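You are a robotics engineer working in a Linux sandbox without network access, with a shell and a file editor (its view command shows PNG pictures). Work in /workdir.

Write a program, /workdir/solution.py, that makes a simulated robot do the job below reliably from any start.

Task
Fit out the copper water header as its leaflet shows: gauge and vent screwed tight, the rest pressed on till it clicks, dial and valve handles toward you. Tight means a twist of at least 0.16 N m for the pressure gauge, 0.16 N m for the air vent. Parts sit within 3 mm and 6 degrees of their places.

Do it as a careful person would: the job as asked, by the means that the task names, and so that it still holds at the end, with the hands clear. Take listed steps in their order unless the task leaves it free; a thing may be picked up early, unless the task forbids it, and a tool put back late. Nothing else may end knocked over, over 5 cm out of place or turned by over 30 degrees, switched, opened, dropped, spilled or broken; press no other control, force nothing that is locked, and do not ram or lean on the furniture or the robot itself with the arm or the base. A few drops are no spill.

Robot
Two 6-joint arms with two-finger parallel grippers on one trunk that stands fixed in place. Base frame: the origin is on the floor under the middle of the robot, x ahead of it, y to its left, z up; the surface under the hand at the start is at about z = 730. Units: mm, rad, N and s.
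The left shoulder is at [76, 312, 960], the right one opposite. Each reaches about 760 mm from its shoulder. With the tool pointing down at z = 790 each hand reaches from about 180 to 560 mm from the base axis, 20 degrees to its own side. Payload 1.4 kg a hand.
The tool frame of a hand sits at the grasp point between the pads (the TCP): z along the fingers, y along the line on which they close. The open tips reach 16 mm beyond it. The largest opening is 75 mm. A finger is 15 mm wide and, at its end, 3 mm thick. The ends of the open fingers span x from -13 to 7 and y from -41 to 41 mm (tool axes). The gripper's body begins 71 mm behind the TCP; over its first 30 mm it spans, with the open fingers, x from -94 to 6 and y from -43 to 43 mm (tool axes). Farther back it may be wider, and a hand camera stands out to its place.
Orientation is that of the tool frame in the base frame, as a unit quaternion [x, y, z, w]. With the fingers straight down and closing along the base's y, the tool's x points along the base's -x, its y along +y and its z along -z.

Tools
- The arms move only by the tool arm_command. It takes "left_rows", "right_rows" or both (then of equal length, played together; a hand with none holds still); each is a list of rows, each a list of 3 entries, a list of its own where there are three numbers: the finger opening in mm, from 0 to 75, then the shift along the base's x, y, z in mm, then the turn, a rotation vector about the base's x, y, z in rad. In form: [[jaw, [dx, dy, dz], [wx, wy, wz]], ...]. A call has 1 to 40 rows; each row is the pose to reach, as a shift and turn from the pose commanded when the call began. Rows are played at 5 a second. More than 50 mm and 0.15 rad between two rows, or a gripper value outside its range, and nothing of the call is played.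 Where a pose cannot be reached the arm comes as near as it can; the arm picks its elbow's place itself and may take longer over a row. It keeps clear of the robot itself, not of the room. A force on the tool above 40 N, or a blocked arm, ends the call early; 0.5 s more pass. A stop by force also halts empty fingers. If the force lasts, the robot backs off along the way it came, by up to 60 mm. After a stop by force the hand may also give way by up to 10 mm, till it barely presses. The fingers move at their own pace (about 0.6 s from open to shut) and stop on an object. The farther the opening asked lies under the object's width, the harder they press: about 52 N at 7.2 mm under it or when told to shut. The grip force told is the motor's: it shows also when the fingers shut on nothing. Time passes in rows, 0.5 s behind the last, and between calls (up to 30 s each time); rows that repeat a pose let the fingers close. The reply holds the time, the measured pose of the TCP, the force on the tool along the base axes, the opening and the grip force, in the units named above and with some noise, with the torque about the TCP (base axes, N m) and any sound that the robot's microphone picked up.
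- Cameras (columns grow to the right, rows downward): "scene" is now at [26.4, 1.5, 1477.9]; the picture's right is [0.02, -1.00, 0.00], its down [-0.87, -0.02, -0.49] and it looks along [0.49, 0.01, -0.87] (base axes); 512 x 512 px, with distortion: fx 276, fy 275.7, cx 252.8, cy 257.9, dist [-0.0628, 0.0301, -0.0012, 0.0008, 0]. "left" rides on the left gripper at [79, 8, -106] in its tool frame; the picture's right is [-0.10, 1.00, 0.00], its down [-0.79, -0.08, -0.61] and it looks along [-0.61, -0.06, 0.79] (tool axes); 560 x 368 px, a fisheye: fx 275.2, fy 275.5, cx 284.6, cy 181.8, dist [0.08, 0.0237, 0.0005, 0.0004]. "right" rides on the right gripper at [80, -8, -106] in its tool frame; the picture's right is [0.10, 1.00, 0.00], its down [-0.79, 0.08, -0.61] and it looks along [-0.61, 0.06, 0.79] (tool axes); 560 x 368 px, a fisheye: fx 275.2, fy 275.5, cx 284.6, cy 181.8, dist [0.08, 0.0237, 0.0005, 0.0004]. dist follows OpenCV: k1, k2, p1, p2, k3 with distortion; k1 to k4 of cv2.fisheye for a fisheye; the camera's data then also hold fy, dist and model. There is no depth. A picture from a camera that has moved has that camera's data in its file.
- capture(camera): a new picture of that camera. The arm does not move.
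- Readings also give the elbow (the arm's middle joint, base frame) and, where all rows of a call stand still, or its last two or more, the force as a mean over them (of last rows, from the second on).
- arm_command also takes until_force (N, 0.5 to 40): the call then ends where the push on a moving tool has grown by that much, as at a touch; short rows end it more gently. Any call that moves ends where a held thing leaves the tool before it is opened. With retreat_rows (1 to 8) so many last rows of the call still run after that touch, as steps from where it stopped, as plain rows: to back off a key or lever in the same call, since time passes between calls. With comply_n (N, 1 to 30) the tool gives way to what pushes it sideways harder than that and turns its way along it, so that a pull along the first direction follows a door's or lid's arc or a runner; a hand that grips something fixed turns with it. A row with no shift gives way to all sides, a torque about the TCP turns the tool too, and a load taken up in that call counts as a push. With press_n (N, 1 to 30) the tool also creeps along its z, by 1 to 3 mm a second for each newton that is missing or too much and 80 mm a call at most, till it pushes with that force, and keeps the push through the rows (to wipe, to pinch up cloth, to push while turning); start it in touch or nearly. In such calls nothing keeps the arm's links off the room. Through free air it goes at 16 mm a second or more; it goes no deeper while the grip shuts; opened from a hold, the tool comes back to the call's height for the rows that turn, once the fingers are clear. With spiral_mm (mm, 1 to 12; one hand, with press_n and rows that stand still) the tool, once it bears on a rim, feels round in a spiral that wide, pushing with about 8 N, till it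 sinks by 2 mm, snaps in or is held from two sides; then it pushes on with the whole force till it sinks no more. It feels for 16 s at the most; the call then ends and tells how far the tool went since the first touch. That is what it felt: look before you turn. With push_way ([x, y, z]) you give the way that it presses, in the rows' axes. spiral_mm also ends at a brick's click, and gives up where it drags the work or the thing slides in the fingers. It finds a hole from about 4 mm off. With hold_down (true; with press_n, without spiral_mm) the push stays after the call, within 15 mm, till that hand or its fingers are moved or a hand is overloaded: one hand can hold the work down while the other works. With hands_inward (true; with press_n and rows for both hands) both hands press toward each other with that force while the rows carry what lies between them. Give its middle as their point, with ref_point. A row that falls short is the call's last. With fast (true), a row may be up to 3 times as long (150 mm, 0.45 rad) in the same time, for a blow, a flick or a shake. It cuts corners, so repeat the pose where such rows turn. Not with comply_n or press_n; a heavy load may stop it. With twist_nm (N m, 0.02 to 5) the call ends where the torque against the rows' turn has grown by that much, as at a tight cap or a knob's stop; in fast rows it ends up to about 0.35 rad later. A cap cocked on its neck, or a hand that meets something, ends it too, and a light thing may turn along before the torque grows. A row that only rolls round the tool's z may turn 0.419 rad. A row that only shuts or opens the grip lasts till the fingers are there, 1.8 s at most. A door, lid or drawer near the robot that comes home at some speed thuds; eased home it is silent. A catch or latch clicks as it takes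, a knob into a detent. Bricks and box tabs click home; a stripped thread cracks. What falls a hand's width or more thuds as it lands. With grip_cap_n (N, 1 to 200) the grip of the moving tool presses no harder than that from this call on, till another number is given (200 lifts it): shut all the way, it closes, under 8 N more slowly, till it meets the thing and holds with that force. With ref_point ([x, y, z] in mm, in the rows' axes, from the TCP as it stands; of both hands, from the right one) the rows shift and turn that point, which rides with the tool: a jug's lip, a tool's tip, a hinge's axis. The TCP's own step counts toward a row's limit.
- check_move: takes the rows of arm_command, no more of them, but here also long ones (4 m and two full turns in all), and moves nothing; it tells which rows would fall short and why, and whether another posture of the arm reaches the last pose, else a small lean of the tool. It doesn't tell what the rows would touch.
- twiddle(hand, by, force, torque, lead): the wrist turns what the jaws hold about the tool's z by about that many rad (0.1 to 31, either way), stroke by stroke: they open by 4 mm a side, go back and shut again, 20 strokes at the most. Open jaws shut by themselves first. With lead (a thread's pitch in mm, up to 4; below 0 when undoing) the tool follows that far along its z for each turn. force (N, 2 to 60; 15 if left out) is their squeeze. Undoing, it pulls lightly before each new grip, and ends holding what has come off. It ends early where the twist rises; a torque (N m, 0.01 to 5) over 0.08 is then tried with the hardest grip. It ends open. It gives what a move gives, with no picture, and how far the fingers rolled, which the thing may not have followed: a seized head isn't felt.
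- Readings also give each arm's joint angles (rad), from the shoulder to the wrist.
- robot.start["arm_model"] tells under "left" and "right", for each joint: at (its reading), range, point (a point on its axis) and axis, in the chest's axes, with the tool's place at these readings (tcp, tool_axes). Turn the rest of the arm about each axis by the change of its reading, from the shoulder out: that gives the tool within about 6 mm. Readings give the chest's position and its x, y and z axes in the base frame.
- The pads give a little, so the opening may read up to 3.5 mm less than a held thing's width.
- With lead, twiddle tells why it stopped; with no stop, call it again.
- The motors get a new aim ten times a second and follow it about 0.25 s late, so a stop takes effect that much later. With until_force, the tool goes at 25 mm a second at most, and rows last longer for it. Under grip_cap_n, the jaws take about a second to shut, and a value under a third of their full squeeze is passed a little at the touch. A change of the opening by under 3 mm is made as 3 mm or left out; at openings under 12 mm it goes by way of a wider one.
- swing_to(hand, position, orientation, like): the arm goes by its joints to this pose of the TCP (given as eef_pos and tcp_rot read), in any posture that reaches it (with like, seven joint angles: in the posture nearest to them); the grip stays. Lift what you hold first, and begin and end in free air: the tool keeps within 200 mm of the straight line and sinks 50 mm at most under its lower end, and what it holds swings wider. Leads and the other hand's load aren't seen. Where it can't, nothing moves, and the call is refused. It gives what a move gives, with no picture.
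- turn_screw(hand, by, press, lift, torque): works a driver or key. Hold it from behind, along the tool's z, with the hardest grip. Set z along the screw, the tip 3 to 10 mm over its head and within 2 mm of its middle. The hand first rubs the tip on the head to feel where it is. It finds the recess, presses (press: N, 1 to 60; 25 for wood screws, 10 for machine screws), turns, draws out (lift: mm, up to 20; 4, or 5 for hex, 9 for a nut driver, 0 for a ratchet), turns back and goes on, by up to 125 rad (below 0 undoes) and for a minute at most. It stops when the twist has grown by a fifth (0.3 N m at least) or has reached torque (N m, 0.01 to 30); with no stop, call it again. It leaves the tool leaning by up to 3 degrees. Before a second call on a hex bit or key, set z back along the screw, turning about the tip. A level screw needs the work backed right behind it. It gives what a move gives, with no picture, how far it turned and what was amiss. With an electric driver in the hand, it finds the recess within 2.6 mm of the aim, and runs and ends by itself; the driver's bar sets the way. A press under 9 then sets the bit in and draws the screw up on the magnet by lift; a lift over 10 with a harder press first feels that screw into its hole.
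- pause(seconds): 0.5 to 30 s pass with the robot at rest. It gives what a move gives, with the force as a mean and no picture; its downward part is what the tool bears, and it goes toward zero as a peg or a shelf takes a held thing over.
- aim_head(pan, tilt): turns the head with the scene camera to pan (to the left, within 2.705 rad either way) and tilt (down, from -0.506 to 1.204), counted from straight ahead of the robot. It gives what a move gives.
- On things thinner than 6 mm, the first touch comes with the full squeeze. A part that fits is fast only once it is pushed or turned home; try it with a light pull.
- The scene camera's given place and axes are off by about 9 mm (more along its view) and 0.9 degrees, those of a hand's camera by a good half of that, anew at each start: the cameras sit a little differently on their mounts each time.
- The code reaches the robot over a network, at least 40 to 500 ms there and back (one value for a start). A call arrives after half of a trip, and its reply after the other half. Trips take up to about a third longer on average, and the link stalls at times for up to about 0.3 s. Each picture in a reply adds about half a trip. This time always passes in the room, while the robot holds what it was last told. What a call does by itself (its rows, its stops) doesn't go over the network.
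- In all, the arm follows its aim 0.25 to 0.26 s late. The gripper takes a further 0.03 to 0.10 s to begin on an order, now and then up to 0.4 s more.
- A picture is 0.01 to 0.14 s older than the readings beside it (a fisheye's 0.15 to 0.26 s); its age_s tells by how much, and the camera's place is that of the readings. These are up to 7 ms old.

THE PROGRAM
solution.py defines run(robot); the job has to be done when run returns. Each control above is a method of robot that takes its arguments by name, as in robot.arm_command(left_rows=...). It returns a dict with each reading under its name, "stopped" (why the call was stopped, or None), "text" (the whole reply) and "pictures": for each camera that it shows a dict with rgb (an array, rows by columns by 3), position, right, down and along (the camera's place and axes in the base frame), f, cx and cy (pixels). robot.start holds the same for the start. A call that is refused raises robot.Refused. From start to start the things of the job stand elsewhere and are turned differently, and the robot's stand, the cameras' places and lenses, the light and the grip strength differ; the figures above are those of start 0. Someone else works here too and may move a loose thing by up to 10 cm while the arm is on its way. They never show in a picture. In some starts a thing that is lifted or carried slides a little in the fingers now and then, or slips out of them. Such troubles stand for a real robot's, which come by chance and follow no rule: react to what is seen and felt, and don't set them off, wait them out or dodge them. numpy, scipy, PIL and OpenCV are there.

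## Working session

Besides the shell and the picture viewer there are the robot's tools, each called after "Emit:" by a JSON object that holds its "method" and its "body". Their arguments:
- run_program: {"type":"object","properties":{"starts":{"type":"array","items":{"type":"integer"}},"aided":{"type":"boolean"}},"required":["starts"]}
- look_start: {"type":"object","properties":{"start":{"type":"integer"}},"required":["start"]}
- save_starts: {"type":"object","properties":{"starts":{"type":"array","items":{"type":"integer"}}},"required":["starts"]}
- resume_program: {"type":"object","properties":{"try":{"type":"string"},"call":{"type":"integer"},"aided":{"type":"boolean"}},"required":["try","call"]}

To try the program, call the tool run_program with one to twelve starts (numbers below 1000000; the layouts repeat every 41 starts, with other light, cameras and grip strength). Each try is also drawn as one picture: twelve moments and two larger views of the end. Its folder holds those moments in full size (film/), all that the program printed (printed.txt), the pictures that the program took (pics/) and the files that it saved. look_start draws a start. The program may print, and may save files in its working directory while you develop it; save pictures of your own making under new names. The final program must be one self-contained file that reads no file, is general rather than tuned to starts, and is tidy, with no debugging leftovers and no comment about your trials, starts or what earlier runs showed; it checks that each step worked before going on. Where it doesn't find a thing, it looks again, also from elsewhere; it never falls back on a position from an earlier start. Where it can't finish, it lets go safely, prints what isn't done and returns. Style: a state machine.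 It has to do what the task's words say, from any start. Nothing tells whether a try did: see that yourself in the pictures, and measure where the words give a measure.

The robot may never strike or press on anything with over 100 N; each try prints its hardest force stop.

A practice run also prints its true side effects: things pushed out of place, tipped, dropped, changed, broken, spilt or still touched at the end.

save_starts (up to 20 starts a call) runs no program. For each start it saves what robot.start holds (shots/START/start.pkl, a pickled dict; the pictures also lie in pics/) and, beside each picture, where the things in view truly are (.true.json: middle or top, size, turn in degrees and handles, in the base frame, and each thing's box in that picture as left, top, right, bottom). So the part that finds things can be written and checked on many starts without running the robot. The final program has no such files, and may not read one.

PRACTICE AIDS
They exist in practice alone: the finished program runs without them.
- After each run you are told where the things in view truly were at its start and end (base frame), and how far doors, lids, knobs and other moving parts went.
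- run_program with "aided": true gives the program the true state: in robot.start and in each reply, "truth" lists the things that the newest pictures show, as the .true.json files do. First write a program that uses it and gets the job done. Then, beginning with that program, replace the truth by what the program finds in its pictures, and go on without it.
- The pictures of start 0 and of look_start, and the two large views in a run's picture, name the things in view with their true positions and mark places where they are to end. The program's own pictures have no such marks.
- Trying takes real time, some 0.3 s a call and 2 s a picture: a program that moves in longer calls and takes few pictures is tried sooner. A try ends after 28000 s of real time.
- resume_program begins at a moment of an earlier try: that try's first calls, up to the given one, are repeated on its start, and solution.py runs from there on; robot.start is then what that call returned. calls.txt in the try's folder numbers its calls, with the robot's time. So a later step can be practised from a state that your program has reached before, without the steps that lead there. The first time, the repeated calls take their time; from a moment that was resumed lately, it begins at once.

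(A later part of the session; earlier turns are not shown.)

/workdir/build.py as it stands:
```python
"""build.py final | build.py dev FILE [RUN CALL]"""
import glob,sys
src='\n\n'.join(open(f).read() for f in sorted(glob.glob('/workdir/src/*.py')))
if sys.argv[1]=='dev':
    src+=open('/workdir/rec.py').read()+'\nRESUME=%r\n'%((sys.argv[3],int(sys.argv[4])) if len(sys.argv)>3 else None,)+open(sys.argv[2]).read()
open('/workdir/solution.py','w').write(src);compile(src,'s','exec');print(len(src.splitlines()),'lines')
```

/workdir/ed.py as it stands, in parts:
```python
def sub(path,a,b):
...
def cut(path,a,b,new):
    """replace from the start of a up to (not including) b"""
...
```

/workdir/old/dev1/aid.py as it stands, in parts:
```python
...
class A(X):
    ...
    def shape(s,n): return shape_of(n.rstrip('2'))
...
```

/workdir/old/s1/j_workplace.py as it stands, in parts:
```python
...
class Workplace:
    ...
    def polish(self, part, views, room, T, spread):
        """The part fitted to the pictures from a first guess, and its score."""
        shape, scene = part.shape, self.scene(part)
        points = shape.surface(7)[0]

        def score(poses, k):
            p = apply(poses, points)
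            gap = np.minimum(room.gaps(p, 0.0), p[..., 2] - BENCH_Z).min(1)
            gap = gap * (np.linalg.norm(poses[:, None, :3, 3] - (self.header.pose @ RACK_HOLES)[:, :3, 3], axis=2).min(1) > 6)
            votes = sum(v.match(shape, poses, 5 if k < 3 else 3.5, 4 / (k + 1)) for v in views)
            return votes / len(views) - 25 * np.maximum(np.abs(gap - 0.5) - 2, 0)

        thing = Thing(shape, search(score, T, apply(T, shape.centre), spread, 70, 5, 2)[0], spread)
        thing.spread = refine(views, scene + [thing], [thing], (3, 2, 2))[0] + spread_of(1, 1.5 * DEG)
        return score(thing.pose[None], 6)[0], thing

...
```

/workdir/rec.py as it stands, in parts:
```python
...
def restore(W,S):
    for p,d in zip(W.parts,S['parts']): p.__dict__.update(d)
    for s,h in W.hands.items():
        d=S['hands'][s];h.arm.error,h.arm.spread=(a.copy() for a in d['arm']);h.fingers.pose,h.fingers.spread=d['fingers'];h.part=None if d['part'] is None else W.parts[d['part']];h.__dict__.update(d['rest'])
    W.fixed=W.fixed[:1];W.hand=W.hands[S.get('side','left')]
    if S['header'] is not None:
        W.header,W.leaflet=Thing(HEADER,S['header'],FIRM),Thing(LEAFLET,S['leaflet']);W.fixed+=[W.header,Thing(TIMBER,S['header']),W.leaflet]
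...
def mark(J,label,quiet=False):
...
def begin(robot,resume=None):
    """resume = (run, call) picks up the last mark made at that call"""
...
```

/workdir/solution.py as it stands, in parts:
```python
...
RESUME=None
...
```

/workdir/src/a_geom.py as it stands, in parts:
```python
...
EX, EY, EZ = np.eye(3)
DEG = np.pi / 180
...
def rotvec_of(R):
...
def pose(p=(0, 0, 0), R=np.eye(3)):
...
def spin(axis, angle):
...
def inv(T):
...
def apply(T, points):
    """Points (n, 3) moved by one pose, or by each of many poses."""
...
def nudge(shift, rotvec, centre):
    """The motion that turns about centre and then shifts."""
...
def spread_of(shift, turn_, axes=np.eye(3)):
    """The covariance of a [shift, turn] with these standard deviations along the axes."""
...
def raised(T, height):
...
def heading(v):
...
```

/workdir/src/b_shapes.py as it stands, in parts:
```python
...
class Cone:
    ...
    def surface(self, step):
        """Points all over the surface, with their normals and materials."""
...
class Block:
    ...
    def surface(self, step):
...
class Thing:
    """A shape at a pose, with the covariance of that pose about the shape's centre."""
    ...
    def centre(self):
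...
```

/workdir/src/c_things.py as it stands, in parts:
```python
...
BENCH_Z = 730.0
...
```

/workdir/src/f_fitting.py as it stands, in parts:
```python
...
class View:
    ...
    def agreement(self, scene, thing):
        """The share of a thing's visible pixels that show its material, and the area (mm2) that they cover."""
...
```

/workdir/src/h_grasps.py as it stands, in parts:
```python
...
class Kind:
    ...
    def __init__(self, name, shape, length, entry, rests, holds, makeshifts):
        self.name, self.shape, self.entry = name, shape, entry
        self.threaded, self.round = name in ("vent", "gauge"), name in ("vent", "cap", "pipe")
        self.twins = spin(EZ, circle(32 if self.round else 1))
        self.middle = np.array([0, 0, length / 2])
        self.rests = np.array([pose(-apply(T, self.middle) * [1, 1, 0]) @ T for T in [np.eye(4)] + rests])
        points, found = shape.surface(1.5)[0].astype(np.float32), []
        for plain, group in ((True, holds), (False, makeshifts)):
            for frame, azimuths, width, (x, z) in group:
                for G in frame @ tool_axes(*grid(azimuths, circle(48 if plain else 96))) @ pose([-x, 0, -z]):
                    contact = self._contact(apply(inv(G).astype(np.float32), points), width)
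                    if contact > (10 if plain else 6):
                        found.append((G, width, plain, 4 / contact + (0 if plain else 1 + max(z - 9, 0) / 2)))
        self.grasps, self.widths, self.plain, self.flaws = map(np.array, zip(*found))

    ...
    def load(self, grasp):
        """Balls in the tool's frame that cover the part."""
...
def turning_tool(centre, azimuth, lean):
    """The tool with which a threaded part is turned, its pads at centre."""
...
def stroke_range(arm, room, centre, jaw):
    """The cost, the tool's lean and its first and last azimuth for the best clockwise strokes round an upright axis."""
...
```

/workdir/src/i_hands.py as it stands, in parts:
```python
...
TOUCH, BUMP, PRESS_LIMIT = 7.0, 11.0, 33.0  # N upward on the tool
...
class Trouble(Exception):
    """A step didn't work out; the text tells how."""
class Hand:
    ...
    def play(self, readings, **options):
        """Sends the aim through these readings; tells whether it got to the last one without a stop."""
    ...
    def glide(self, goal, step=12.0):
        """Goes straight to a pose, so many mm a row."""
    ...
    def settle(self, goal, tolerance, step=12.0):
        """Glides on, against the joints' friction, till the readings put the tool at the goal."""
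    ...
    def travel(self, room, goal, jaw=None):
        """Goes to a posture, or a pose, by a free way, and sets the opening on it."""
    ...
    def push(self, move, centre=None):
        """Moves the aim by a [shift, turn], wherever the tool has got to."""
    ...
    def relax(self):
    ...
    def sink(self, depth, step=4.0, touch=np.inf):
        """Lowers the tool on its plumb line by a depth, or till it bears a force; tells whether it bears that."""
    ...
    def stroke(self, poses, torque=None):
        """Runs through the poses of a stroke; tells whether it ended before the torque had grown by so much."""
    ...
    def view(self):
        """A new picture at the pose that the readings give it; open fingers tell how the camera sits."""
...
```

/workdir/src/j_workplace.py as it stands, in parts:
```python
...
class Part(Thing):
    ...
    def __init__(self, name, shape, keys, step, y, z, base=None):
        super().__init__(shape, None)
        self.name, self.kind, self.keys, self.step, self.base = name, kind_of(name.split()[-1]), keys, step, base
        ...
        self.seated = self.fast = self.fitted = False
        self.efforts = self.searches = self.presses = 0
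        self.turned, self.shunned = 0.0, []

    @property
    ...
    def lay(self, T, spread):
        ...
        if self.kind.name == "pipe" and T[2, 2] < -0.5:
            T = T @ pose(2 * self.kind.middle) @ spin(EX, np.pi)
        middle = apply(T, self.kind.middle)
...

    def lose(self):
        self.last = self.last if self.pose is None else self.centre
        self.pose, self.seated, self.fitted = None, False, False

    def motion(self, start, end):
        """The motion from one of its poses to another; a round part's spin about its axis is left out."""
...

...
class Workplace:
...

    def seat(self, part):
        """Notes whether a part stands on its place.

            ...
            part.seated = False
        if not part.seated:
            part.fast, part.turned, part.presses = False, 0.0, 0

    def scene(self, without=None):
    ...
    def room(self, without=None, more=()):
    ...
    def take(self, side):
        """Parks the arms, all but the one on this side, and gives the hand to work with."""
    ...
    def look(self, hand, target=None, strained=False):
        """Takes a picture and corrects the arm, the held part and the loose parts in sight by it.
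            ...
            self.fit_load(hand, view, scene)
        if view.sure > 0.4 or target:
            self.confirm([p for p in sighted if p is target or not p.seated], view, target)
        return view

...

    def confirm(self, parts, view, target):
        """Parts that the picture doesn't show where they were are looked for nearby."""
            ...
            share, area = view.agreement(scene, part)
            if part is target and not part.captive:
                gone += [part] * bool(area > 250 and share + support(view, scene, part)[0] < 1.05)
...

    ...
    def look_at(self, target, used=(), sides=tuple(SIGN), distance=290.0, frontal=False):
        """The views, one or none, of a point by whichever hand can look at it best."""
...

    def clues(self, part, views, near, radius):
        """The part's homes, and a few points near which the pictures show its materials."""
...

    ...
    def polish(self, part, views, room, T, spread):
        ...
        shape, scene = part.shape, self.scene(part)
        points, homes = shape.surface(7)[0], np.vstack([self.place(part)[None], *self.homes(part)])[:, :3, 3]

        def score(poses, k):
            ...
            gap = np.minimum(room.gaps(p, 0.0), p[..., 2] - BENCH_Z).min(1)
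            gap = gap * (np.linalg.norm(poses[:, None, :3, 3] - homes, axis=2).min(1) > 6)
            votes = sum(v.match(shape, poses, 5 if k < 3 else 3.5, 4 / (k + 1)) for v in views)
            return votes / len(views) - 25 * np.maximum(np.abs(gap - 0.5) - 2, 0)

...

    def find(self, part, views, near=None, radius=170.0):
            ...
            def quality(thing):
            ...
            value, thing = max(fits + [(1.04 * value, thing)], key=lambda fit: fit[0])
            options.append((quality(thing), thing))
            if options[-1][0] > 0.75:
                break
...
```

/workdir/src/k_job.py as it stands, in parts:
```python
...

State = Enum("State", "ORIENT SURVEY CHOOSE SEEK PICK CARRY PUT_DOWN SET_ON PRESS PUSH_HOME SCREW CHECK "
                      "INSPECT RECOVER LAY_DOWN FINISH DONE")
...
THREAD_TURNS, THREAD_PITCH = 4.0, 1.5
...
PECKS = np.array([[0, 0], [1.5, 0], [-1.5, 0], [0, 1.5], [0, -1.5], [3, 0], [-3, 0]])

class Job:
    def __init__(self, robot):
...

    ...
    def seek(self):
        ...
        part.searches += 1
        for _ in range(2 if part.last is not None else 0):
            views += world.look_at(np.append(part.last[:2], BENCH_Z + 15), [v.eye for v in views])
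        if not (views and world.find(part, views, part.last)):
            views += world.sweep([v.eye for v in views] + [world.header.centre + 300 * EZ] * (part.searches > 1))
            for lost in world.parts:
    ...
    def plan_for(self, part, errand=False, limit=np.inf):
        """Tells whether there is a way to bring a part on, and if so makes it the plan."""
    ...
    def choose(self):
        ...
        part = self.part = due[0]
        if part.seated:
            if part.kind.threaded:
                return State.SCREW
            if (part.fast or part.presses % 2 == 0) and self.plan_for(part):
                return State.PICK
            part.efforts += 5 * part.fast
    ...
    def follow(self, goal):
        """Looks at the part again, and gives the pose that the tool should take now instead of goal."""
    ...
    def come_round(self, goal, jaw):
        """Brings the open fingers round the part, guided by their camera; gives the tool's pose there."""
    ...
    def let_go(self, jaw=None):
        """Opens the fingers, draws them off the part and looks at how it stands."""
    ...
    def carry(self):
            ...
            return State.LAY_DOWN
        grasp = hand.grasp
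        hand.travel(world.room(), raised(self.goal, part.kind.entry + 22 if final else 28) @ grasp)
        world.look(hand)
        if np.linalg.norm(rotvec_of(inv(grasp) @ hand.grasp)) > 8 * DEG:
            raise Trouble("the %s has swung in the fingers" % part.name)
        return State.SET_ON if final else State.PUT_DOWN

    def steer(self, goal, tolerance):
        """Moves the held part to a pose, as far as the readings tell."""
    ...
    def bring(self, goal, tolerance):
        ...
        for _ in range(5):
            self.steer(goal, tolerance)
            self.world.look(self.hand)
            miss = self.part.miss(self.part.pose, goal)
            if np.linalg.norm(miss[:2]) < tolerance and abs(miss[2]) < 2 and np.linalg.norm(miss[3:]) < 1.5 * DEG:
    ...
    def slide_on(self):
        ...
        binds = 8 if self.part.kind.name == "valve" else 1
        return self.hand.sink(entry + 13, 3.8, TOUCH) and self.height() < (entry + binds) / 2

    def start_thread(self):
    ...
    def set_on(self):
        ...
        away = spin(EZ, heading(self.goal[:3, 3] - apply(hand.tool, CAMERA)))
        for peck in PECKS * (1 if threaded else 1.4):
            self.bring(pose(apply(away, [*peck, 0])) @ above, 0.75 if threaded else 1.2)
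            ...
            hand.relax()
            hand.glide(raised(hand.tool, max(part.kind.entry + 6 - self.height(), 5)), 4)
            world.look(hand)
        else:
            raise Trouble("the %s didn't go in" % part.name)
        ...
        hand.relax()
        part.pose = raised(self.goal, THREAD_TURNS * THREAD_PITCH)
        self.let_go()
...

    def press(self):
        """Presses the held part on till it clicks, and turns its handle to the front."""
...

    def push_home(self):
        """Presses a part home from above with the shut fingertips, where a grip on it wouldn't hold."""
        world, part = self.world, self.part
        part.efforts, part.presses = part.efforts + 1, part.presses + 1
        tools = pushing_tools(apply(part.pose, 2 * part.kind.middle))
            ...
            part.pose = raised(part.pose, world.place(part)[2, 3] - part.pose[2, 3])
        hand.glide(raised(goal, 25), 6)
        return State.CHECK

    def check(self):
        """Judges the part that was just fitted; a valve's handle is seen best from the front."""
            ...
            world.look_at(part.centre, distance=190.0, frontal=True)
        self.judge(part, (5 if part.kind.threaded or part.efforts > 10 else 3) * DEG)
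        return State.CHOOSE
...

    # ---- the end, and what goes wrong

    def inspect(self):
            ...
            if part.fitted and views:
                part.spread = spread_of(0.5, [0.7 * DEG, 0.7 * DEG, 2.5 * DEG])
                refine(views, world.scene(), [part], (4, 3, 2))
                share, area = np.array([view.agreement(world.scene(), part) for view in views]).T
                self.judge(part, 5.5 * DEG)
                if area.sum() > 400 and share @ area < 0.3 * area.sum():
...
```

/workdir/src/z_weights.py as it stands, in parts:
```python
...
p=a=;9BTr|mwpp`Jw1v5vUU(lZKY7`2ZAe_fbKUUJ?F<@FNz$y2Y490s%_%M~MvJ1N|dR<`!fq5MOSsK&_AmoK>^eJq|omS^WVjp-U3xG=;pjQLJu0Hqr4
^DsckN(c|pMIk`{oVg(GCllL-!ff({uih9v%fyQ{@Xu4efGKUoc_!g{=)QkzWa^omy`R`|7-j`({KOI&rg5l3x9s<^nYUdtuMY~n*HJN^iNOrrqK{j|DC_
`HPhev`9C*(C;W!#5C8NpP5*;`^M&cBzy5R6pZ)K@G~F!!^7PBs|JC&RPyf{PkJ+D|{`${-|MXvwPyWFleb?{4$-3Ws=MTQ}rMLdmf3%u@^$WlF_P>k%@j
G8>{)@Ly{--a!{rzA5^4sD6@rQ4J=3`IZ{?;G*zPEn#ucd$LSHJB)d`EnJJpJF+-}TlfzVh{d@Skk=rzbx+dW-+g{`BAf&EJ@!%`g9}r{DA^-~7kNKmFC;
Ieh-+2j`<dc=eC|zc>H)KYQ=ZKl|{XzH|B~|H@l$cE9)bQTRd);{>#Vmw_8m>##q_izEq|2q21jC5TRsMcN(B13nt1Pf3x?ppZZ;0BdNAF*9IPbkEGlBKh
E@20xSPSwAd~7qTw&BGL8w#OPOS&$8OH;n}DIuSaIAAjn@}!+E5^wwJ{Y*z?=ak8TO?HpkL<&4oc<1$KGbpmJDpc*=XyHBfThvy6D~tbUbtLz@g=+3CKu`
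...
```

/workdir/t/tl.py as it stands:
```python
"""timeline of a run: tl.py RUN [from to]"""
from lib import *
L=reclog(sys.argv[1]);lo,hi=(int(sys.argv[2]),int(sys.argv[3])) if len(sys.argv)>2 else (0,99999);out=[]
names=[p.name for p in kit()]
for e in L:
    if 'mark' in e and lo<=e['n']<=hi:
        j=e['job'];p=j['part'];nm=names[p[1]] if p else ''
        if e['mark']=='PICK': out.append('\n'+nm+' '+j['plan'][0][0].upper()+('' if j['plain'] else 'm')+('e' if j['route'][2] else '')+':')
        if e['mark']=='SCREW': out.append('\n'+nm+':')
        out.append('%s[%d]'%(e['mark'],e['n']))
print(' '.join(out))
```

```bash
cd /workdir; cat > e1.py <<'E'
from ed import *
H,J,K='src/h_grasps.py','src/j_workplace.py','src/k_job.py'
sub(H,"""        self.middle = np.array([0, 0, length / 2])
""","""        self.middle, self.reversal = np.array([0, 0, length / 2]), pose([0, 0, length]) @ spin(EX, np.pi)
""")
sub(J,"T = T @ pose(2 * self.kind.middle) @ spin(EX, np.pi)","T = T @ self.kind.reversal")
sub(J,"""        self.efforts = self.searches = self.presses = 0
        self.turned, self.shunned = 0.0, []
""","""        self.efforts = self.searches = self.goes = 0  # Goes are those at making it fast, since it was seated.
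        self.turned, self.collar, self.shunned = 0.0, 0.0, []
""")
sub(J,"        self.pose, self.seated, self.fitted = None, False, False\n","        self.pose, self.seated, self.fitted, self.collar = None, False, False, 0.0\n")
sub(J,"""    def motion(self, start, end):""","""    def unseat(self):
        self.seated, self.fast, self.turned, self.goes = False, False, 0.0, 0

    def motion(self, start, end):""")
sub(J,"""        if not part.seated:
            part.fast, part.turned, part.presses = False, 0.0, 0
""","""        if not part.seated:
            part.unseat()
""")
sub(J,"""    def seat(self, part):""","""    def sway(self, part, height):
        \"\"\"The level shift that brings a part's axis, at this height above its foot, over its place.\"\"\"
        return (self.place(part)[:3, 3] - apply(part.pose, height * EZ)) * [1, 1, 0]

    def seat(self, part):""")
sub(J,"""        if view.sure > 0.4 or target:
""","""        part = hand.part or target
        if part and part.kind.name in ("valve", "cap") and not part.captive:
            self.tell_ends(part, hand, view)
        if view.sure > 0.4 or target:
""")
sub(J,"""    def confirm(self, parts, view, target):""","""    def tell_ends(self, part, hand, view):
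        \"\"\"Adds up the area that speaks for the part's black collar being at its foot; if not, its pose is reversed.\"\"\"
        scene, reversal = self.scene(part), part.kind.reversal
        own, other = (np.prod(view.agreement(scene + [t], t)) for t in (part, Thing(part.shape, part.pose @ reversal)))
        part.collar = min(part.collar + (own - other) * (abs(own - other) > 25), 150)
        if part.collar < -40:
            part.pose, part.collar = part.pose @ reversal, -part.collar
            part.unseat()
            if hand.part:
                hand.grasp, hand.taken = reversal @ hand.grasp, reversal @ hand.taken

    def confirm(self, parts, view, target):""")
sub(J,"if part is target and not part.captive:","if part is target and not (part.captive or part.goes):")
sub(J,"""        points, homes = shape.surface(7)[0], np.vstack([self.place(part)[None], *self.homes(part)])[:, :3, 3]
""","""        points = shape.surface(7)[0]
""")
sub(J,"""            gap = gap * (np.linalg.norm(poses[:, None, :3, 3] - homes, axis=2).min(1) > 6)
""","""            gap = gap * ~self.at_home(part, poses[:, :3, 3])
""")
sub(J,"""    def clues(self, part, views, near, radius):""","""    def at_home(self, part, feet):
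        \"\"\"Whether the part would be on its place or in the rack with its foot at these points.\"\"\"
        homes = np.vstack([self.place(part)[None], *self.homes(part)])[:, :3, 3]
        return np.linalg.norm(feet[..., None, :] - homes, axis=-1).min(-1) < 6

    def clues(self, part, views, near, radius):""")
sub(J,"            options.append((quality(thing), thing))\n","            options.append((quality(thing) + 0.15 * self.at_home(part, thing.pose[:3, 3]), thing))\n")

cut(K,'State = Enum(','class Job:','''State = Enum("State", "ORIENT SURVEY CHOOSE SEEK PICK CARRY PUT_DOWN SET_ON PRESS PUSH_HOME SCREW UNSCREW CHECK "
                      "INSPECT RECOVER LAY_DOWN FINISH DONE")

MOST_EFFORTS, MOST_SEARCHES, MOST_GOES, MOST_TROUBLES = 24, 3, 5, 60
THREAD, THREAD_LEAD = 8 * np.pi, 1.5 / (2 * np.pi)  # rad from a thread's start to its end, and mm for each
TIGHT = 0.4  # N m over the free thread's torque: well above the 0.16 asked for, as the reading holds some friction.
# The aims at a socket and at a stub, in mm away from the camera and across; the wrist yields outward under a load.
SOCKET_PECKS = [[0, 0], [1.5, 0], [-1.5, 0], [0, 1.5], [0, -1.5], [3, 0], [-3, 0]]
STUB_PECKS = [[-1, 0], [-2.8, 0], [-1, 2], [-1, -2], [1, 0], [-4.5, 0], [3, 0]]


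class Wrench:
    """The hand that turns a threaded part from above, stroke by stroke: in (sense -1) or out (sense 1)."""

    def __init__(self, world, part, sense):
        self.jaw, height = (70, 57) if part.kind.name == "gauge" else (46, 52)
        self.part, self.sense, self.centre = part, sense, apply(world.place(part), height * EZ)
        ranges = {s: stroke_range(hand.arm, world.room(part), self.centre, self.jaw) for s, hand in world.hands.items()}
        side = min(ranges, key=ranges.get)
        cost, self.lean, *ends = ranges[side]
        if not np.isfinite(cost):
            raise Trouble("no arm can turn the %s" % part.name)
        self.hand, (self.first, self.last) = world.take(side), ends[::-sense]
        self.at = self.start()

    @property
    def scope(self):
        """The angle that is left of this stroke."""
        return self.sense * (self.last - self.at)

    def start(self):
        """The azimuth at which a stroke begins; the gauge can only be taken by its faces or across its rim."""
        wait = (self.sense * (heading(self.part.pose[:3, 0]) - self.first) + DEG) % (np.pi / 2) - DEG
        return self.first + self.sense * wait * (not self.part.kind.round)

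    def tools(self, azimuths, dip=0.0):
        rise = np.clip(THREAD - self.part.turned, 0, THREAD) * THREAD_LEAD
        return turning_tool(self.centre + (rise - dip) * EZ, azimuths, self.lean)

    def sweep(self, to, dip=0.0, torque=None):
        azimuths = np.linspace(self.at, to, 2 + int(abs(to - self.at) / 0.12))[1:]
        return self.hand.stroke(self.tools(azimuths, dip), torque)

    def grip(self):
        self.hand.grip(0)
        if self.hand.width < 15:
            raise Trouble("the fingers didn't get the %s" % self.part.name)

    def turn(self, angle, dip=0.0, torque=None):
        """Turns the part by an angle, aiming dip below it; tells whether it did before the torque had grown so much."""
        part, before = self.part, self.hand.tool
        whole = self.sweep(self.at + self.sense * angle, dip, torque)
        angle = self.sense * angle if whole else rotvec_of(self.hand.tool @ inv(before))[2]
        self.at, part.turned = self.at + angle, part.turned - angle
        part.pose = nudge(angle * THREAD_LEAD * EZ, angle * EZ, self.centre) @ part.pose
        return whole

    def go_back(self):
        """Opens the fingers and brings them to the start of the next stroke."""
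        self.hand.relax()
        self.hand.grip(self.jaw)
        self.sweep(self.start())
        self.at = self.start()
        self.hand.settle(self.tools(self.at), 1.3)
        self.part.spread = spread_of(0.3, [0.3 * DEG, 0.3 * DEG, 4 * DEG])


''')
sub(K,"""        for _ in range(2 if part.last is not None else 0):
            views += world.look_at(np.append(part.last[:2], BENCH_Z + 15), [v.eye for v in views])
""","""        for _ in range(2 if part.last is not None else 0):
            upright = world.at_home(part, part.last - part.shape.centre[2] * EZ)
            views += world.look_at(part.last if upright else np.append(part.last[:2], BENCH_Z + 15), [v.eye for v in views])
""")
sub(K,"""        if part.seated:
            if part.kind.threaded:
                return State.SCREW
            if (part.fast or part.presses % 2 == 0) and self.plan_for(part):
""","""        if part.goes >= MOST_GOES and not part.captive:
            part.unseat()
        if part.seated:
            if part.kind.threaded:
                spoilt = part.fast and (self.world.twist(part) > 0 or part.goes > 1)
                return State.UNSCREW if spoilt else State.SCREW
            if (part.fast or part.goes % 2 == 0) and self.plan_for(part):
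""")
sub(K,"""        grasp = hand.grasp
        hand.travel(world.room(), raised(self.goal, part.kind.entry + 22 if final else 28) @ grasp)
        world.look(hand)
        if np.linalg.norm(rotvec_of(inv(grasp) @ hand.grasp)) > 8 * DEG:
            raise Trouble("the %s has swung in the fingers" % part.name)
        return State.SET_ON if final else State.PUT_DOWN
""","""        hand.travel(world.room(), raised(self.goal, part.kind.entry + 22 if final else 28) @ hand.grasp)
        self.watch_load()
        return State.SET_ON if final else State.PUT_DOWN

    def watch_load(self, strained=False):
        \"\"\"Looks at the held part, which has to sit in the fingers much as it was thought to.\"\"\"
        grasp = self.hand.grasp
        self.world.look(self.hand, strained=strained)
        if np.linalg.norm(rotvec_of(inv(grasp) @ self.hand.grasp)) > 8 * DEG:
            raise Trouble("the %s sits otherwise in the fingers" % self.part.name)
""")
sub(K,"""            self.steer(goal, tolerance)
            self.world.look(self.hand)
""","""            self.steer(goal, tolerance)
            self.watch_load()
""")
sub(K,"""        return self.hand.sink(entry + 13, 3.8, TOUCH) and self.height() < (entry + binds) / 2
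""","""        self.hand.sink(entry + 20, 3.8, TOUCH)
        return self.height() < (entry + binds) / 2
""")
sub(K,"for peck in PECKS * (1 if threaded else 1.4):","for peck in SOCKET_PECKS if threaded else STUB_PECKS:")
sub(K,"""self.height(), 5)), 4)
            world.look(hand)
""","""self.height(), 5)), 4)
            self.watch_load()
""")
sub(K,"part.pose = raised(self.goal, THREAD_TURNS * THREAD_PITCH)","part.pose = raised(self.goal, THREAD * THREAD_LEAD)")
cut(K,"    def press(self):","    def push_home(self):",'''    def straighten(self):
        """Sets the held part upright, with its handle to the front: clicked on, it still has some play."""
        world, hand, part = self.world, self.hand, self.part
        pivot, height = world.place(part.base or part)[:3, 3], 1.5 * part.kind.middle[2]
        lever = world.place(part)[2, 3] + height - pivot[2]
        for _ in range(5):
            world.look(hand, strained=True)
            sway, twist = world.sway(part, height), world.twist(part)
            if np.linalg.norm(sway) < 1 and abs(twist) < 1.5 * DEG:
                break
            swing = np.clip(np.cross(EZ, sway) / lever, -1.5 * DEG, 1.5 * DEG)
            hand.push(np.array([0, 0, 0, *swing[:2], np.clip(twist, -0.3, 0.3)]), pivot)

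    def press(self):
        """Presses the held part on till it clicks."""
        world, hand, part = self.world, self.hand, self.part
        place = world.place(part)
        if not part.fast:
            part.goes += 1
            part.fast = hand.press(place[:3, 3], self.height() + 4)
        if part.fast and part.kind.name != "cap":
            self.straighten()
        part.pose = raised(place, 0 if part.fast else max(self.height(), 1)) @ spin(EZ, -world.twist(part))
        self.let_go()
        return State.CHECK

''')
sub(K,"part.efforts, part.presses = part.efforts + 1, part.presses + 1","part.efforts, part.goes = part.efforts + 1, part.goes + 1")
cut(K,"        self.judge(part, (5 if","    # ---- the end, and",'''        lax = part.kind.threaded or part.efforts > 10
        self.judge(part, *((5 * DEG, 2.6) if lax else (3 * DEG, 1.9)))
        return State.CHOOSE

    def judge(self, part, most_twist, most_sway):
        """Counts a part as fitted if it is fast on its place and faces the right way; a pipe has to stand straight."""
        twist = self.world.twist(part)
        sway = np.linalg.norm(self.world.sway(part, part.kind.middle[2])) if part.base else 0
        part.fitted = part.seated and part.fast and abs(twist) < most_twist and sway < most_sway
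        if part.fitted:
            part.pose = self.world.place(part) @ spin(EZ, -twist)
        elif part.fast:
            part.efforts += 3

    def screw(self):
        """Turns a threaded part down till it is tight; at first it bears on it, so that the thread takes at once."""
        part = self.part
        part.efforts += 1
        wrench, free, most = Wrench(self.world, part, -1), [], max(THREAD, part.turned) + 2 * np.pi
        self.come_round(wrench.tools(wrench.at), wrench.jaw)
        while not self.tighten(wrench, free):
            if part.turned > most:
                raise Trouble("the %s doesn't get tight" % part.name)
            wrench.go_back()
            self.follow(wrench.tools(wrench.at))
        self.hand.relax()
        part.fast, part.goes = True, part.goes + 1
        part.pose = self.world.place(part) @ spin(EZ, -self.world.twist(part))
        self.let_go(wrench.jaw)
        return State.CHECK

    def tighten(self, wrench, free):
        """One stroke, in small steps near the thread's end; free gathers the free thread's torques."""
        hand, part = self.hand, self.part
        dip, loaded, careful = 0 if part.captive else 4.5, 0.0, False
        wrench.grip()
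        if dip:
            wrench.turn(0, dip)
        while wrench.scope > DEG:
            easy = THREAD - 50 * DEG - part.turned
            careful = careful or easy < 3 * DEG
            step = min(wrench.scope, 2.5 * DEG if careful else easy)
            whole = wrench.turn(step, dip, None if careful else 0.5)
            if whole and not careful:
                free.append(hand.moment[2])
            torque = hand.moment[2] - (np.median(free) if free else 0.1)
            loaded = (loaded + step) * (careful and torque > TIGHT / 2)
            if careful and (torque > TIGHT or loaded > 20 * DEG):
                return True
            careful = careful or not whole
        return False

    def unscrew(self):
        """Undoes a part whose thread ends with the dial the wrong way, so that it can be set in anew."""
        part = self.part
        part.efforts += 1
        wrench = Wrench(self.world, part, 1)
        self.come_round(wrench.tools(wrench.at), wrench.jaw)
        while True:
            wrench.grip()
            wrench.turn(min(wrench.scope, part.turned + 30 * DEG))
            if part.turned < -25 * DEG:
                break
            wrench.go_back()
            self.follow(wrench.tools(wrench.at))
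        self.hand.relax()
        part.unseat()
        self.let_go(wrench.jaw)
        return State.CHOOSE

''')
sub(K,"""                part.spread = spread_of(0.5, [0.7 * DEG, 0.7 * DEG, 2.5 * DEG])
""","""                part.spread = spread_of([1.2, 1.2, 0.5] if part.base else 0.5, [DEG, DEG, 2.5 * DEG])
""")
sub(K,"self.judge(part, 5.5 * DEG)","self.judge(part, 5.5 * DEG, 2.4)")
E
cat ed.py; ./py e1.py; grep -n "presses\|THREAD_\|PECKS" src/*.py t/*.py rec.py lib.py | grep -v z_weights | cut -c1-170; cat lab2c.txt
```

```text
def sub(path,a,b):
    path='/workdir/'+path;s=open(path).read();assert s.count(a)==1,(path,a[:70],s.count(a));open(path,'w').write(s.replace(a,b))
def cut(path,a,b,new):
    """replace from the start of a up to (not including) b"""
    path='/workdir/'+path;s=open(path).read();assert s.count(a)==1,(path,a[:70],s.count(a));i=s.index(a);j=s.index(b,i+1) if b else len(s);open(path,'w').write(s[:i]+new+s[j:])
src/k_job.py:9:THREAD, THREAD_LEAD = 8 * np.pi, 1.5 / (2 * np.pi)  # rad from a thread's start to its end, and mm for each
src/k_job.py:12:SOCKET_PECKS = [[0, 0], [1.5, 0], [-1.5, 0], [0, 1.5], [0, -1.5], [3, 0], [-3, 0]]
src/k_job.py:13:STUB_PECKS = [[-1, 0], [-2.8, 0], [-1, 2], [-1, -2], [1, 0], [-4.5, 0], [3, 0]]
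src/k_job.py:41:        rise = np.clip(THREAD - self.part.turned, 0, THREAD) * THREAD_LEAD
src/k_job.py:59:        part.pose = nudge(angle * THREAD_LEAD * EZ, angle * EZ, self.centre) @ part.pose
src/k_job.py:340:        for peck in SOCKET_PECKS if threaded else STUB_PECKS:
src/k_job.py:353:        part.pose = raised(self.goal, THREAD * THREAD_LEAD)
039_start45 213 of 261 bad 0 263s
```

```bash
cd /workdir; cat > e1.py <<'E'
from ed import *
K='src/k_job.py'
sub(K,"def watch_load(self, strained=False):","def watch_load(self):")
sub(K,"self.world.look(self.hand, strained=strained)","self.world.look(self.hand)")
sub(K,"""        hand.glide(raised(goal, 25), 6)
        return State.CHECK""","""        hand.glide(raised(goal, 25), 6)
        part.spread = spread_of([1.5, 1.5, 1], 2 * DEG)
        world.look(hand)
        return State.CHECK""")
E
./py e1.py
cat > t/one.py <<'E'
def run(robot):
    J=begin(robot,RESUME);R=J.world.robot;state=State[R.label];k=0
    while state is not State.DONE:
        mark(J,state.name,False)
        try: new=J.step(state)
        except Exception: print('CRASH [%d]'%R.n,traceback.format_exc()[-900:]);break
        if new is State.RECOVER: print('  ^ [%d]'%R.n,J.part and J.part.name)
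        if J.troubles>12 and new is State.RECOVER: print('too many troubles');break
        k+=1
        if state is State.CHECK and J.part.fitted or k>25: break
        state=new
    mark(J,'END')
E
./py t/tl.py 039_start81 | head -30 | cut -c1-200; ./py build.py dev t/one.py 039_start81 126
```

```text
ORIENT[0] SURVEY[4] CHOOSE[25] 
white valve Le: PICK[25] CARRY[34] PUT_DOWN[36] CHOOSE[42] 
pressure gauge R: PICK[42] CARRY[52] PUT_DOWN[54] CHOOSE[60] SEEK[60] CHOOSE[66] 
pressure gauge L: PICK[66] RECOVER[70] CHOOSE[72] 
pressure gauge R: PICK[72] CARRY[84] PUT_DOWN[86] CHOOSE[95] SEEK[95] CHOOSE[101] 
pressure gauge L: PICK[101] CARRY[109] SET_ON[111] CHOOSE[126] 
pressure gauge: SCREW[126] CHECK[240] CHOOSE[240] 
pressure gauge: SCREW[240] CHECK[252] CHOOSE[252] 
pressure gauge: SCREW[252] CHECK[264] CHOOSE[264] 
pressure gauge: SCREW[264] CHECK[275] CHOOSE[275] 
air vent Rm: PICK[275] CARRY[284] PUT_DOWN[286] CHOOSE[294] 
air vent L: PICK[294] CARRY[307] PUT_DOWN[309] CHOOSE[316] 
air vent R: PICK[316] CARRY[327] SET_ON[329] CHOOSE[346] 
air vent: SCREW[346] CHECK[448] CHOOSE[448] 
outer stop cap R: PICK[448] CARRY[456] SET_ON[458] PRESS[468] CHECK[478] CHOOSE[478] 
inner stop cap L: PICK[478] CARRY[487] SET_ON[489] PRESS[499] CHECK[508] CHOOSE[508] 
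orange valve Rm: PICK[508] CARRY[518] PUT_DOWN[520] CHOOSE[527] 
orange valve R: PICK[527] CARRY[535] PUT_DOWN[538] CHOOSE[548] 
orange valve R: PICK[548] CARRY[556] SET_ON[558] PRESS[566] CHECK[578] CHOOSE[580] 
white valve L: PICK[580] CARRY[589] PUT_DOWN[592] CHOOSE[599] 
white valve L: PICK[599] CARRY[609] SET_ON[611] PRESS[621] CHECK[631] CHOOSE[633] SEEK[633] CHOOSE[640] 
blue valve R: PICK[640] CARRY[651] PUT_DOWN[653] CHOOSE[659] 
blue valve L: PICK[659] CARRY[672] PUT_DOWN[674] CHOOSE[682] 
blue valve L: PICK[682] CARRY[691] SET_ON[693] PRESS[703] CHECK[712] CHOOSE[714] 
red valve L: PICK[714] CARRY[723] PUT_DOWN[725] CHOOSE[731] 
red valve R: PICK[731] CARRY[742] PUT_DOWN[745] CHOOSE[755] SEEK[755] CHOOSE[761] SEEK[761] CHOOSE[765] 
red valve L: PICK[765] CARRY[773] SET_ON[775] PRESS[783] CHECK[793] CHOOSE[795] 
orange pipe L: PICK[795] CARRY[803] SET_ON[805] RECOVER[909] CARRY[912] SET_ON[914] PRESS[961] CHECK[970] CHOOSE[970] 
white pipe L: PICK[970] RECOVER[974] CHOOSE[975] SEEK[975] CHOOSE[979] 
white pipe L: PICK[979] CARRY[989] SET_ON[991] PRESS[1010] CHECK[1020] CHOOSE[1020] 
3184 lines
```

Emit:
{"method": "run_program", "body": {"starts": []}}

```text
refused: 1 to 12 whole numbers below 1000000
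```

Emit:
{"method": "resume_program", "body": {"try": "039_start81", "call": 126, "aided": true}}

```text
start 81: the program ran to its end; ended at 593 s after 108 calls; force stops 0; side effects: none; picture: runs/040_start81/film.png
truly, at the start (base frame, mm): red valve middle [321.0, 154.0, 741.0], turned 85.0 degrees; red pipe middle [515.0, 265.0, 781.0], turned 90.0 degrees; blue valve middle [358.0, -138.0, 741.0], turned 64.0 degrees; blue pipe middle [415.0, 265.0, 781.0], turned 90.0 degrees; white valve middle [618.0, 89.0, 741.0], turned -127.0 degrees; white pipe middle [465.0, 265.0, 781.0], turned 90.0 degrees; orange valve middle [615.0, -38.0, 741.0], turned -39.0 degrees; orange pipe middle [565.0, 265.0, 781.0], turned 90.0 degrees; stop cap middle [628.0, 261.0, 745.0], turned -73.0 degrees; stop cap middle [343.0, -290.0, 745.0], turned 132.0 degrees; pressure gauge middle [462.0, -210.0, 749.0], turned -7.0 degrees; air vent middle [585.0, -347.0, 746.0], turned -169.0 degrees; clear cover middle [370.0, 558.0, 746.0], turned -90.0 degrees; thumb nut middle [405.0, 385.0, 737.0], turned 90.0 degrees; thumb nut middle [475.0, 385.0, 737.0], turned 90.0 degrees; turntable base middle [485.0, 558.0, 758.0], turned -90.0 degrees
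truly, at the end (base frame, mm): red valve middle [321.0, 154.0, 741.0], turned 85.0 degrees; red pipe middle [515.0, 265.0, 781.0], turned 90.0 degrees; blue valve middle [358.0, -138.0, 741.0], turned 64.0 degrees; blue pipe middle [415.0, 265.0, 781.0], turned 90.0 degrees; white valve middle [393.0, 36.0, 741.0], turned -67.0 degrees; white pipe middle [465.0, 265.0, 781.0], turned 90.0 degrees; orange valve middle [615.0, -38.0, 741.0], turned -39.0 degrees; orange pipe middle [565.0, 265.0, 781.0], turned 90.0 degrees; stop cap middle [628.0, 261.0, 745.0], turned -73.0 degrees; stop cap middle [343.0, -290.0, 745.0], turned 132.0 degrees; pressure gauge middle [510.0, 170.0, 823.0], turned -90.0 degrees; air vent middle [585.0, -347.0, 746.0], turned -169.0 degrees; thumb nut middle [475.0, 385.0, 737.0], turned 90.0 degrees; red crank middle [585.0, 378.0, 745.0], turned -90.0 degrees; thumb nut middle [405.0, 385.0, 737.0], turned 90.0 degrees; leaflet middle [809.0, 25.0, 863.0], turned -83.0 degrees
[126] CHOOSE t=355 real=6 cpu=7 pics=0
[126] SCREW t=355 real=6 cpu=7 pics=0
[234] CHECK t=592 real=171 cpu=15 pics=11
[234] END t=592 real=171 cpu=15 pics=11
```

```bash
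cd /workdir; ./py t/gy.py 040_start81 130 146 2>&1 | cut -c1-200 | head -20; ./py build.py dev t/one.py 039_start81 240; cat lab2c.txt
```

```text
130 capture  yaw 0.0 tilt 0 c [  0. 190.  98.] foot 61.0
131 n3 j70 [  1.2  -2.8 -14.6] [-0.3 -0.1 -0.4] F [0.2, -0.1, 1.0] M [-0.03, 0.0, 0.0] w 70.5  
132 n2 j70 [-1.2  0.2 -2.1] [-0.4 -0.1  0.1] F [4.4, -2.0, 0.8] M [0.02, 0.04, -0.03] w 70.5  
133 n2 j70 [ 0.6 -0.2  2.2] [-0.  -0.2  0. ] F [-0.3, 1.3, -0.5] M [0.02, 0.04, 0.02] w 70.5  
134 n2 j0 [0. 0. 0.] [0. 0. 0.] F [1.6, 0.0, -0.1] M [0.03, -0.07, 0.01] w 46.9  
135 n2 j0 [ 1.   0.8 -3.4] [-0.5  0.8 -0.3] F [-6.8, 1.8, 1.8] M [-0.19, -0.5, 0.08] w 46.9  
136 n18 j0 [-1.2  2.3 -0.4] [  -0.7   -1.6 -110.4] F [12.0, -2.0, 4.4] M [0.33, 1.52, 0.06] w 46.9  
137 n2 j0 [1.3 0.4 2.9] [-0.   0.2  0.3] F [-8.6, 3.4, 0.5] M [-0.36, -1.51, 0.0] w 46.9  
138 n2 j70 [0. 0. 0.] [0. 0. 0.] F [-0.7, 1.4, -1.0] M [-0.02, -0.02, 0.0] w 69.9  
139 n22 j70 [ 1.1 -2.2  1.6] [  1.1   2.1 146.6] F [3.2, -1.3, 0.6] M [-0.03, 0.02, -0.01] w 69.9  
140 n6 j70 [0.8 0.7 0. ] [ 0.2  0.5 33.4] F [3.8, -1.3, 0.1] M [0.0, 0.0, 0.0] w 69.9  
141 n2 j70 [-0.3  1.3 -0.3] [0.1 0.4 0.1] F [-3.2, -0.5, 0.3] M [-0.02, -0.02, 0.02] w 69.9  
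142 capture  yaw -110.0 tilt 0 c [  0. 190.  98.] foot 60.0
143 n2 j0 [0. 0. 0.] [0. 0. 0.] F [-4.8, 0.6, -0.3] M [-0.09, -0.41, 0.0] w 46.9  
144 n22 j0 [-2.7  0.4 -0. ] [  -0.7   -2.1 -147.1] F [7.2, 0.5, 1.8] M [-0.26, 0.73, 0.11] w 46.9  
145 n6 j0 [ 0.3  0.8 -0.1] [ -0.1  -0.4 -33.4] F [0.5, 0.3, -0.9] M [0.19, 0.63, 0.02] w 46.9  
146 n2 j0 [ 0.2  0.3 -1.2] [-0.5 -0.1  0.2] F [1.1, -0.1, 0.8] M [0.15, 0.45, 0.0] w 46.9  
3184 lines
039_start45 213 of 261 bad 0 263s
039_start59 161 of 210 bad 0 202s
 skip 531 0.53 0.75
039_start81 192 of 238 bad 1 244s
```

Emit:
{"method": "resume_program", "body": {"try": "039_start81", "call": 240, "aided": true}}

```text
start 81: the program ran to its end; ended at 1089 s after 220 calls; force stops 0; side effects: none; picture: runs/041_start81/film.png
truly, at the start (base frame, mm): red valve middle [321.0, 154.0, 741.0], turned 85.0 degrees; red pipe middle [515.0, 265.0, 781.0], turned 90.0 degrees; blue valve middle [358.0, -138.0, 741.0], turned 64.0 degrees; blue pipe middle [415.0, 265.0, 781.0], turned 90.0 degrees; white valve middle [618.0, 89.0, 741.0], turned -127.0 degrees; white pipe middle [465.0, 265.0, 781.0], turned 90.0 degrees; orange valve middle [615.0, -38.0, 741.0], turned -39.0 degrees; orange pipe middle [565.0, 265.0, 781.0], turned 90.0 degrees; stop cap middle [628.0, 261.0, 745.0], turned -73.0 degrees; stop cap middle [343.0, -290.0, 745.0], turned 132.0 degrees; pressure gauge middle [462.0, -210.0, 749.0], turned -7.0 degrees; air vent middle [585.0, -347.0, 746.0], turned -169.0 degrees; clear cover middle [370.0, 558.0, 746.0], turned -90.0 degrees; thumb nut middle [405.0, 385.0, 737.0], turned 90.0 degrees; thumb nut middle [475.0, 385.0, 737.0], turned 90.0 degrees; turntable base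 middle [485.0, 558.0, 758.0], turned -90.0 degrees
truly, at the end (base frame, mm): red valve middle [321.0, 154.0, 741.0], turned 85.0 degrees; red pipe middle [515.0, 265.0, 781.0], turned 90.0 degrees; blue valve middle [358.0, -138.0, 741.0], turned 64.0 degrees; blue pipe middle [415.0, 265.0, 781.0], turned 90.0 degrees; white valve middle [393.0, 36.0, 741.0], turned -67.0 degrees; white pipe middle [465.0, 265.0, 781.0], turned 90.0 degrees; orange valve middle [615.0, -38.0, 741.0], turned -39.0 degrees; orange pipe middle [565.0, 265.0, 781.0], turned 90.0 degrees; stop cap middle [628.0, 261.0, 745.0], turned -73.0 degrees; stop cap middle [343.0, -290.0, 745.0], turned 132.0 degrees; pressure gauge middle [510.0, 170.0, 823.0], turned -90.0 degrees; air vent middle [585.0, -347.0, 746.0], turned -169.0 degrees; thumb nut middle [475.0, 385.0, 737.0], turned 90.0 degrees; red crank middle [585.0, 378.0, 745.0], turned -90.0 degrees; thumb nut middle [405.0, 385.0, 737.0], turned 90.0 degrees; leaflet middle [809.0, 25.0, 863.0], turned -83.0 degrees
[240] CHECK t=595 real=7 cpu=7 pics=0
[240] CHOOSE t=595 real=7 cpu=7 pics=0
[240] UNSCREW t=595 real=7 cpu=7 pics=0
[326] CHOOSE t=806 real=162 cpu=15 pics=11
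[326] PICK t=806 real=163 cpu=16 pics=11
[334] CARRY t=821 real=178 cpu=20 pics=14
[336] SET_ON t=827 real=187 cpu=23 pics=15
[353] CHOOSE t=860 real=215 cpu=27 pics=19
[353] SCREW t=860 real=215 cpu=27 pics=19
[460] CHECK t=1088 real=376 cpu=35 pics=30
[460] END t=1088 real=376 cpu=35 pics=30
```

```bash
cd /workdir; ./py t/tl.py 039_start45 | grep -n "pipe" | cut -c1-250; ./py t/calls.py 039_start45 1010 1040 | cut -c1-170
```

```text
24:orange pipe L: PICK[880] CARRY[889] SET_ON[891] PRESS[927] CHECK[937] CHOOSE[937] 
25:white pipe L: PICK[937] RECOVER[941] CHOOSE[942] SEEK[942] CHOOSE[946] 
26:white pipe L: PICK[946] CARRY[954] SET_ON[956] PRESS[1022] CHECK[1032] CHOOSE[1032] SEEK[1032] CHOOSE[1036] PUSH_HOME[1036] RECOVER[1040] CHOOSE[1041] SEEK[1041] CHOOSE[1065] SEEK[1065] CHOOSE[1092] SEEK[1092] CHOOSE[1119] 
27:blue pipe L: PICK[1119] CARRY[1129] SET_ON[1131] PRESS[1148] CHECK[1158] CHOOSE[1158] 
28:red pipe L: PICK[1158] CARRY[1166] SET_ON[1168] PRESS[1182] CHECK[1190] CHOOSE[1190] INSPECT[1190] FINISH[1194] END[1196]
1010 n2 j0 [0.5 0.3 0.9] 1° at [556.2, 8.7, 945.7] F [3.3, -2.4, 0.1] Mz 0.03 w 14.8  
1011 n2 j0 [ 0.3 -1.1  2.1] 0° at [556.4, 7.5, 948.0] F [0.0, 0.7, -1.5] Mz 0.02 w 14.8  
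1012   LOOK bring 0.83 held 0.31 [-0.17  0.56  0.19] tilt 0.2/1.0 foot 128 true [[1.0, -24.0, 173.0]]
1013 n2 j0 [-0.  -0.  -3.5] 0° at [556.4, 8.1, 945.9] F [2.3, -1.1, 0.3] Mz 0.03 w 14.8  
1014 n2 j0 [-0.1 -0.5 -3.5] 0° at [556.8, 7.6, 944.4] F [0.7, 0.0, 0.3] Mz 0.02 w 14.8  
1015 n2 j0 [-0.5 -0.1 -3.5] 0° at [556.6, 6.2, 941.8] F [2.5, -2.2, 2.7] Mz 0.0 w 14.8  
1016 n2 j0 [-0.5  1.1 -3.5] 0° at [556.0, 7.0, 937.5] F [0.2, 0.3, 0.7] Mz 0.0 w 14.8  
1017 n2 j0 [-0.   0.4 -3.5] 0° at [557.0, 7.3, 932.3] F [6.3, -3.9, 0.5] Mz 0.03 w 14.8  
1018 n2 j0 [-0.9  0.1 -3.5] 0° at [556.7, 7.4, 928.3] F [4.0, -2.5, 0.1] Mz 0.02 w 14.8  
1019 n2 j0 [-0.7  0.1 -3.5] 0° at [555.7, 6.1, 925.0] F [2.6, -0.9, 2.1] Mz -0.03 w 14.8  
1020 n2 j0 [ 0.1  1.1 -3.5] 0° at [556.2, 6.2, 923.4] F [-2.9, 1.0, -1.2] Mz -0.01 w 14.8  
1021 n2 j0 [-0.3  1.  -3.5] 0° at [556.2, 7.2, 922.2] F [1.4, -1.2, 6.3] Mz 0.03 w 14.8  
1022 n2 j0 [-0.3  0.2 -3.5] 0° at [555.8, 7.3, 921.2] F [1.9, -1.6, 9.4] Mz 0.03 w 14.8  
-- PRESS
1023 n5 j0 [-28.   14.6 -22. ] 9° at [552.8, 8.0, 917.8] F [-1.7, 1.3, 10.6] Mz -0.05 w 14.8  
1024 n2 j0 [-4.1  2.5 -6.7] 1° at [552.4, 9.1, 916.4] F [-2.3, 0.0, 15.8] Mz 0.03 w 14.8  
1025 n3 j0 [-13.5   8.1 -11.2] 4° at [550.3, 10.7, 912.9] F [-0.3, -0.8, 19.6] Mz 0.05 w 14.8  
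1026 n3 j0 [-10.8   6.5 -10.3] 3° at [548.8, 11.0, 908.8] F [1.8, -0.3, 23.4] Mz 0.03 w 14.8  
1027 n5 j0 [ 28.7 -17.3  21.3] 9° at [552.2, 8.8, 916.5] F [-0.3, 0.1, 17.8] Mz 0.01 w 14.8  
1028 n5 j0 [ 22.7 -13.7  29.8] 7° at [555.0, 7.2, 921.8] F [-5.0, 2.1, -0.8] Mz 0.01 w 14.8  
1029 n2 j0 [ 7.4 -4.5  7.9] 2° at [555.4, 5.7, 923.0] F [-3.3, 2.5, -0.5] Mz 0.01 w 14.8  
1030 n2 j28 [-0. -0.  0.] 0° at [555.9, 6.1, 923.5] F [-1.0, 0.8, -0.1] Mz -0.01 w 28.8  
1031 n5 j28 [-12.4   8.7  42.3] 0° at [544.6, 14.4, 965.7] F [-0.3, 0.4, 0.3] Mz 0.01 w 28.8  
1032   LOOK let_go 0.50 [-0.05 -0.25  0.21] tilt 0.9/0.0 foot 103 true [[0.0, -25.0, 148.0]]
-- CHECK
-- CHOOSE
-- SEEK
1033 n11 j75 [-15.9 286.7 -46.9] 47° at [526.7, 299.3, 923.2] F [-3.9, -0.1, -0.8] Mz 0.0 w 75.0  
1034   LOOK look_at 0.92 LOST true [[5.0, 285.0, 51.0]]
1035 n17 j75 [11.1 46.5 -5.7] 94° at [540.5, 347.7, 912.4] F [2.7, -0.4, 0.9] Mz -0.01 w 75.0  
1036   LOOK look_at 0.76 LOST true [[5.0, 285.0, 51.0]]
-- CHOOSE
-- PUSH_HOME
1037 n23 j75 [-418.3  236.7   99.2] 149° at [121.7, 584.5, 1011.5] F [1.2, 2.8, 1.2] Mz 0.0 w 75.0  
1038 n8 j75 [-81.6 -40.    7.2] 39° at [40.2, 545.7, 1020.4] F [0.7, 1.6, 0.8] Mz -0.03 w 75.0  
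1039 n38 j0 [510.9 548.4 -43.5] 125° at [551.0, 8.9, 974.4] F [1.4, 0.1, 0.2] Mz 0.04 w 0.0  
1040   LOOK follow 0.45 LOST true [[0.0, -25.0, 148.0]]
-- RECOVER
```

```bash
cd /workdir; ./py - <<'E'
from ed import *
sub('rec.py',"    for p,d in zip(W.parts,S['parts']): p.__dict__.update(d)\n","    for p,d in zip(W.parts,S['parts']): p.__dict__.update(d);p.goes=p.__dict__.pop('presses',p.goes)\n")
E
./py build.py dev t/one.py 039_start45 1036
```

```text
3184 lines
```

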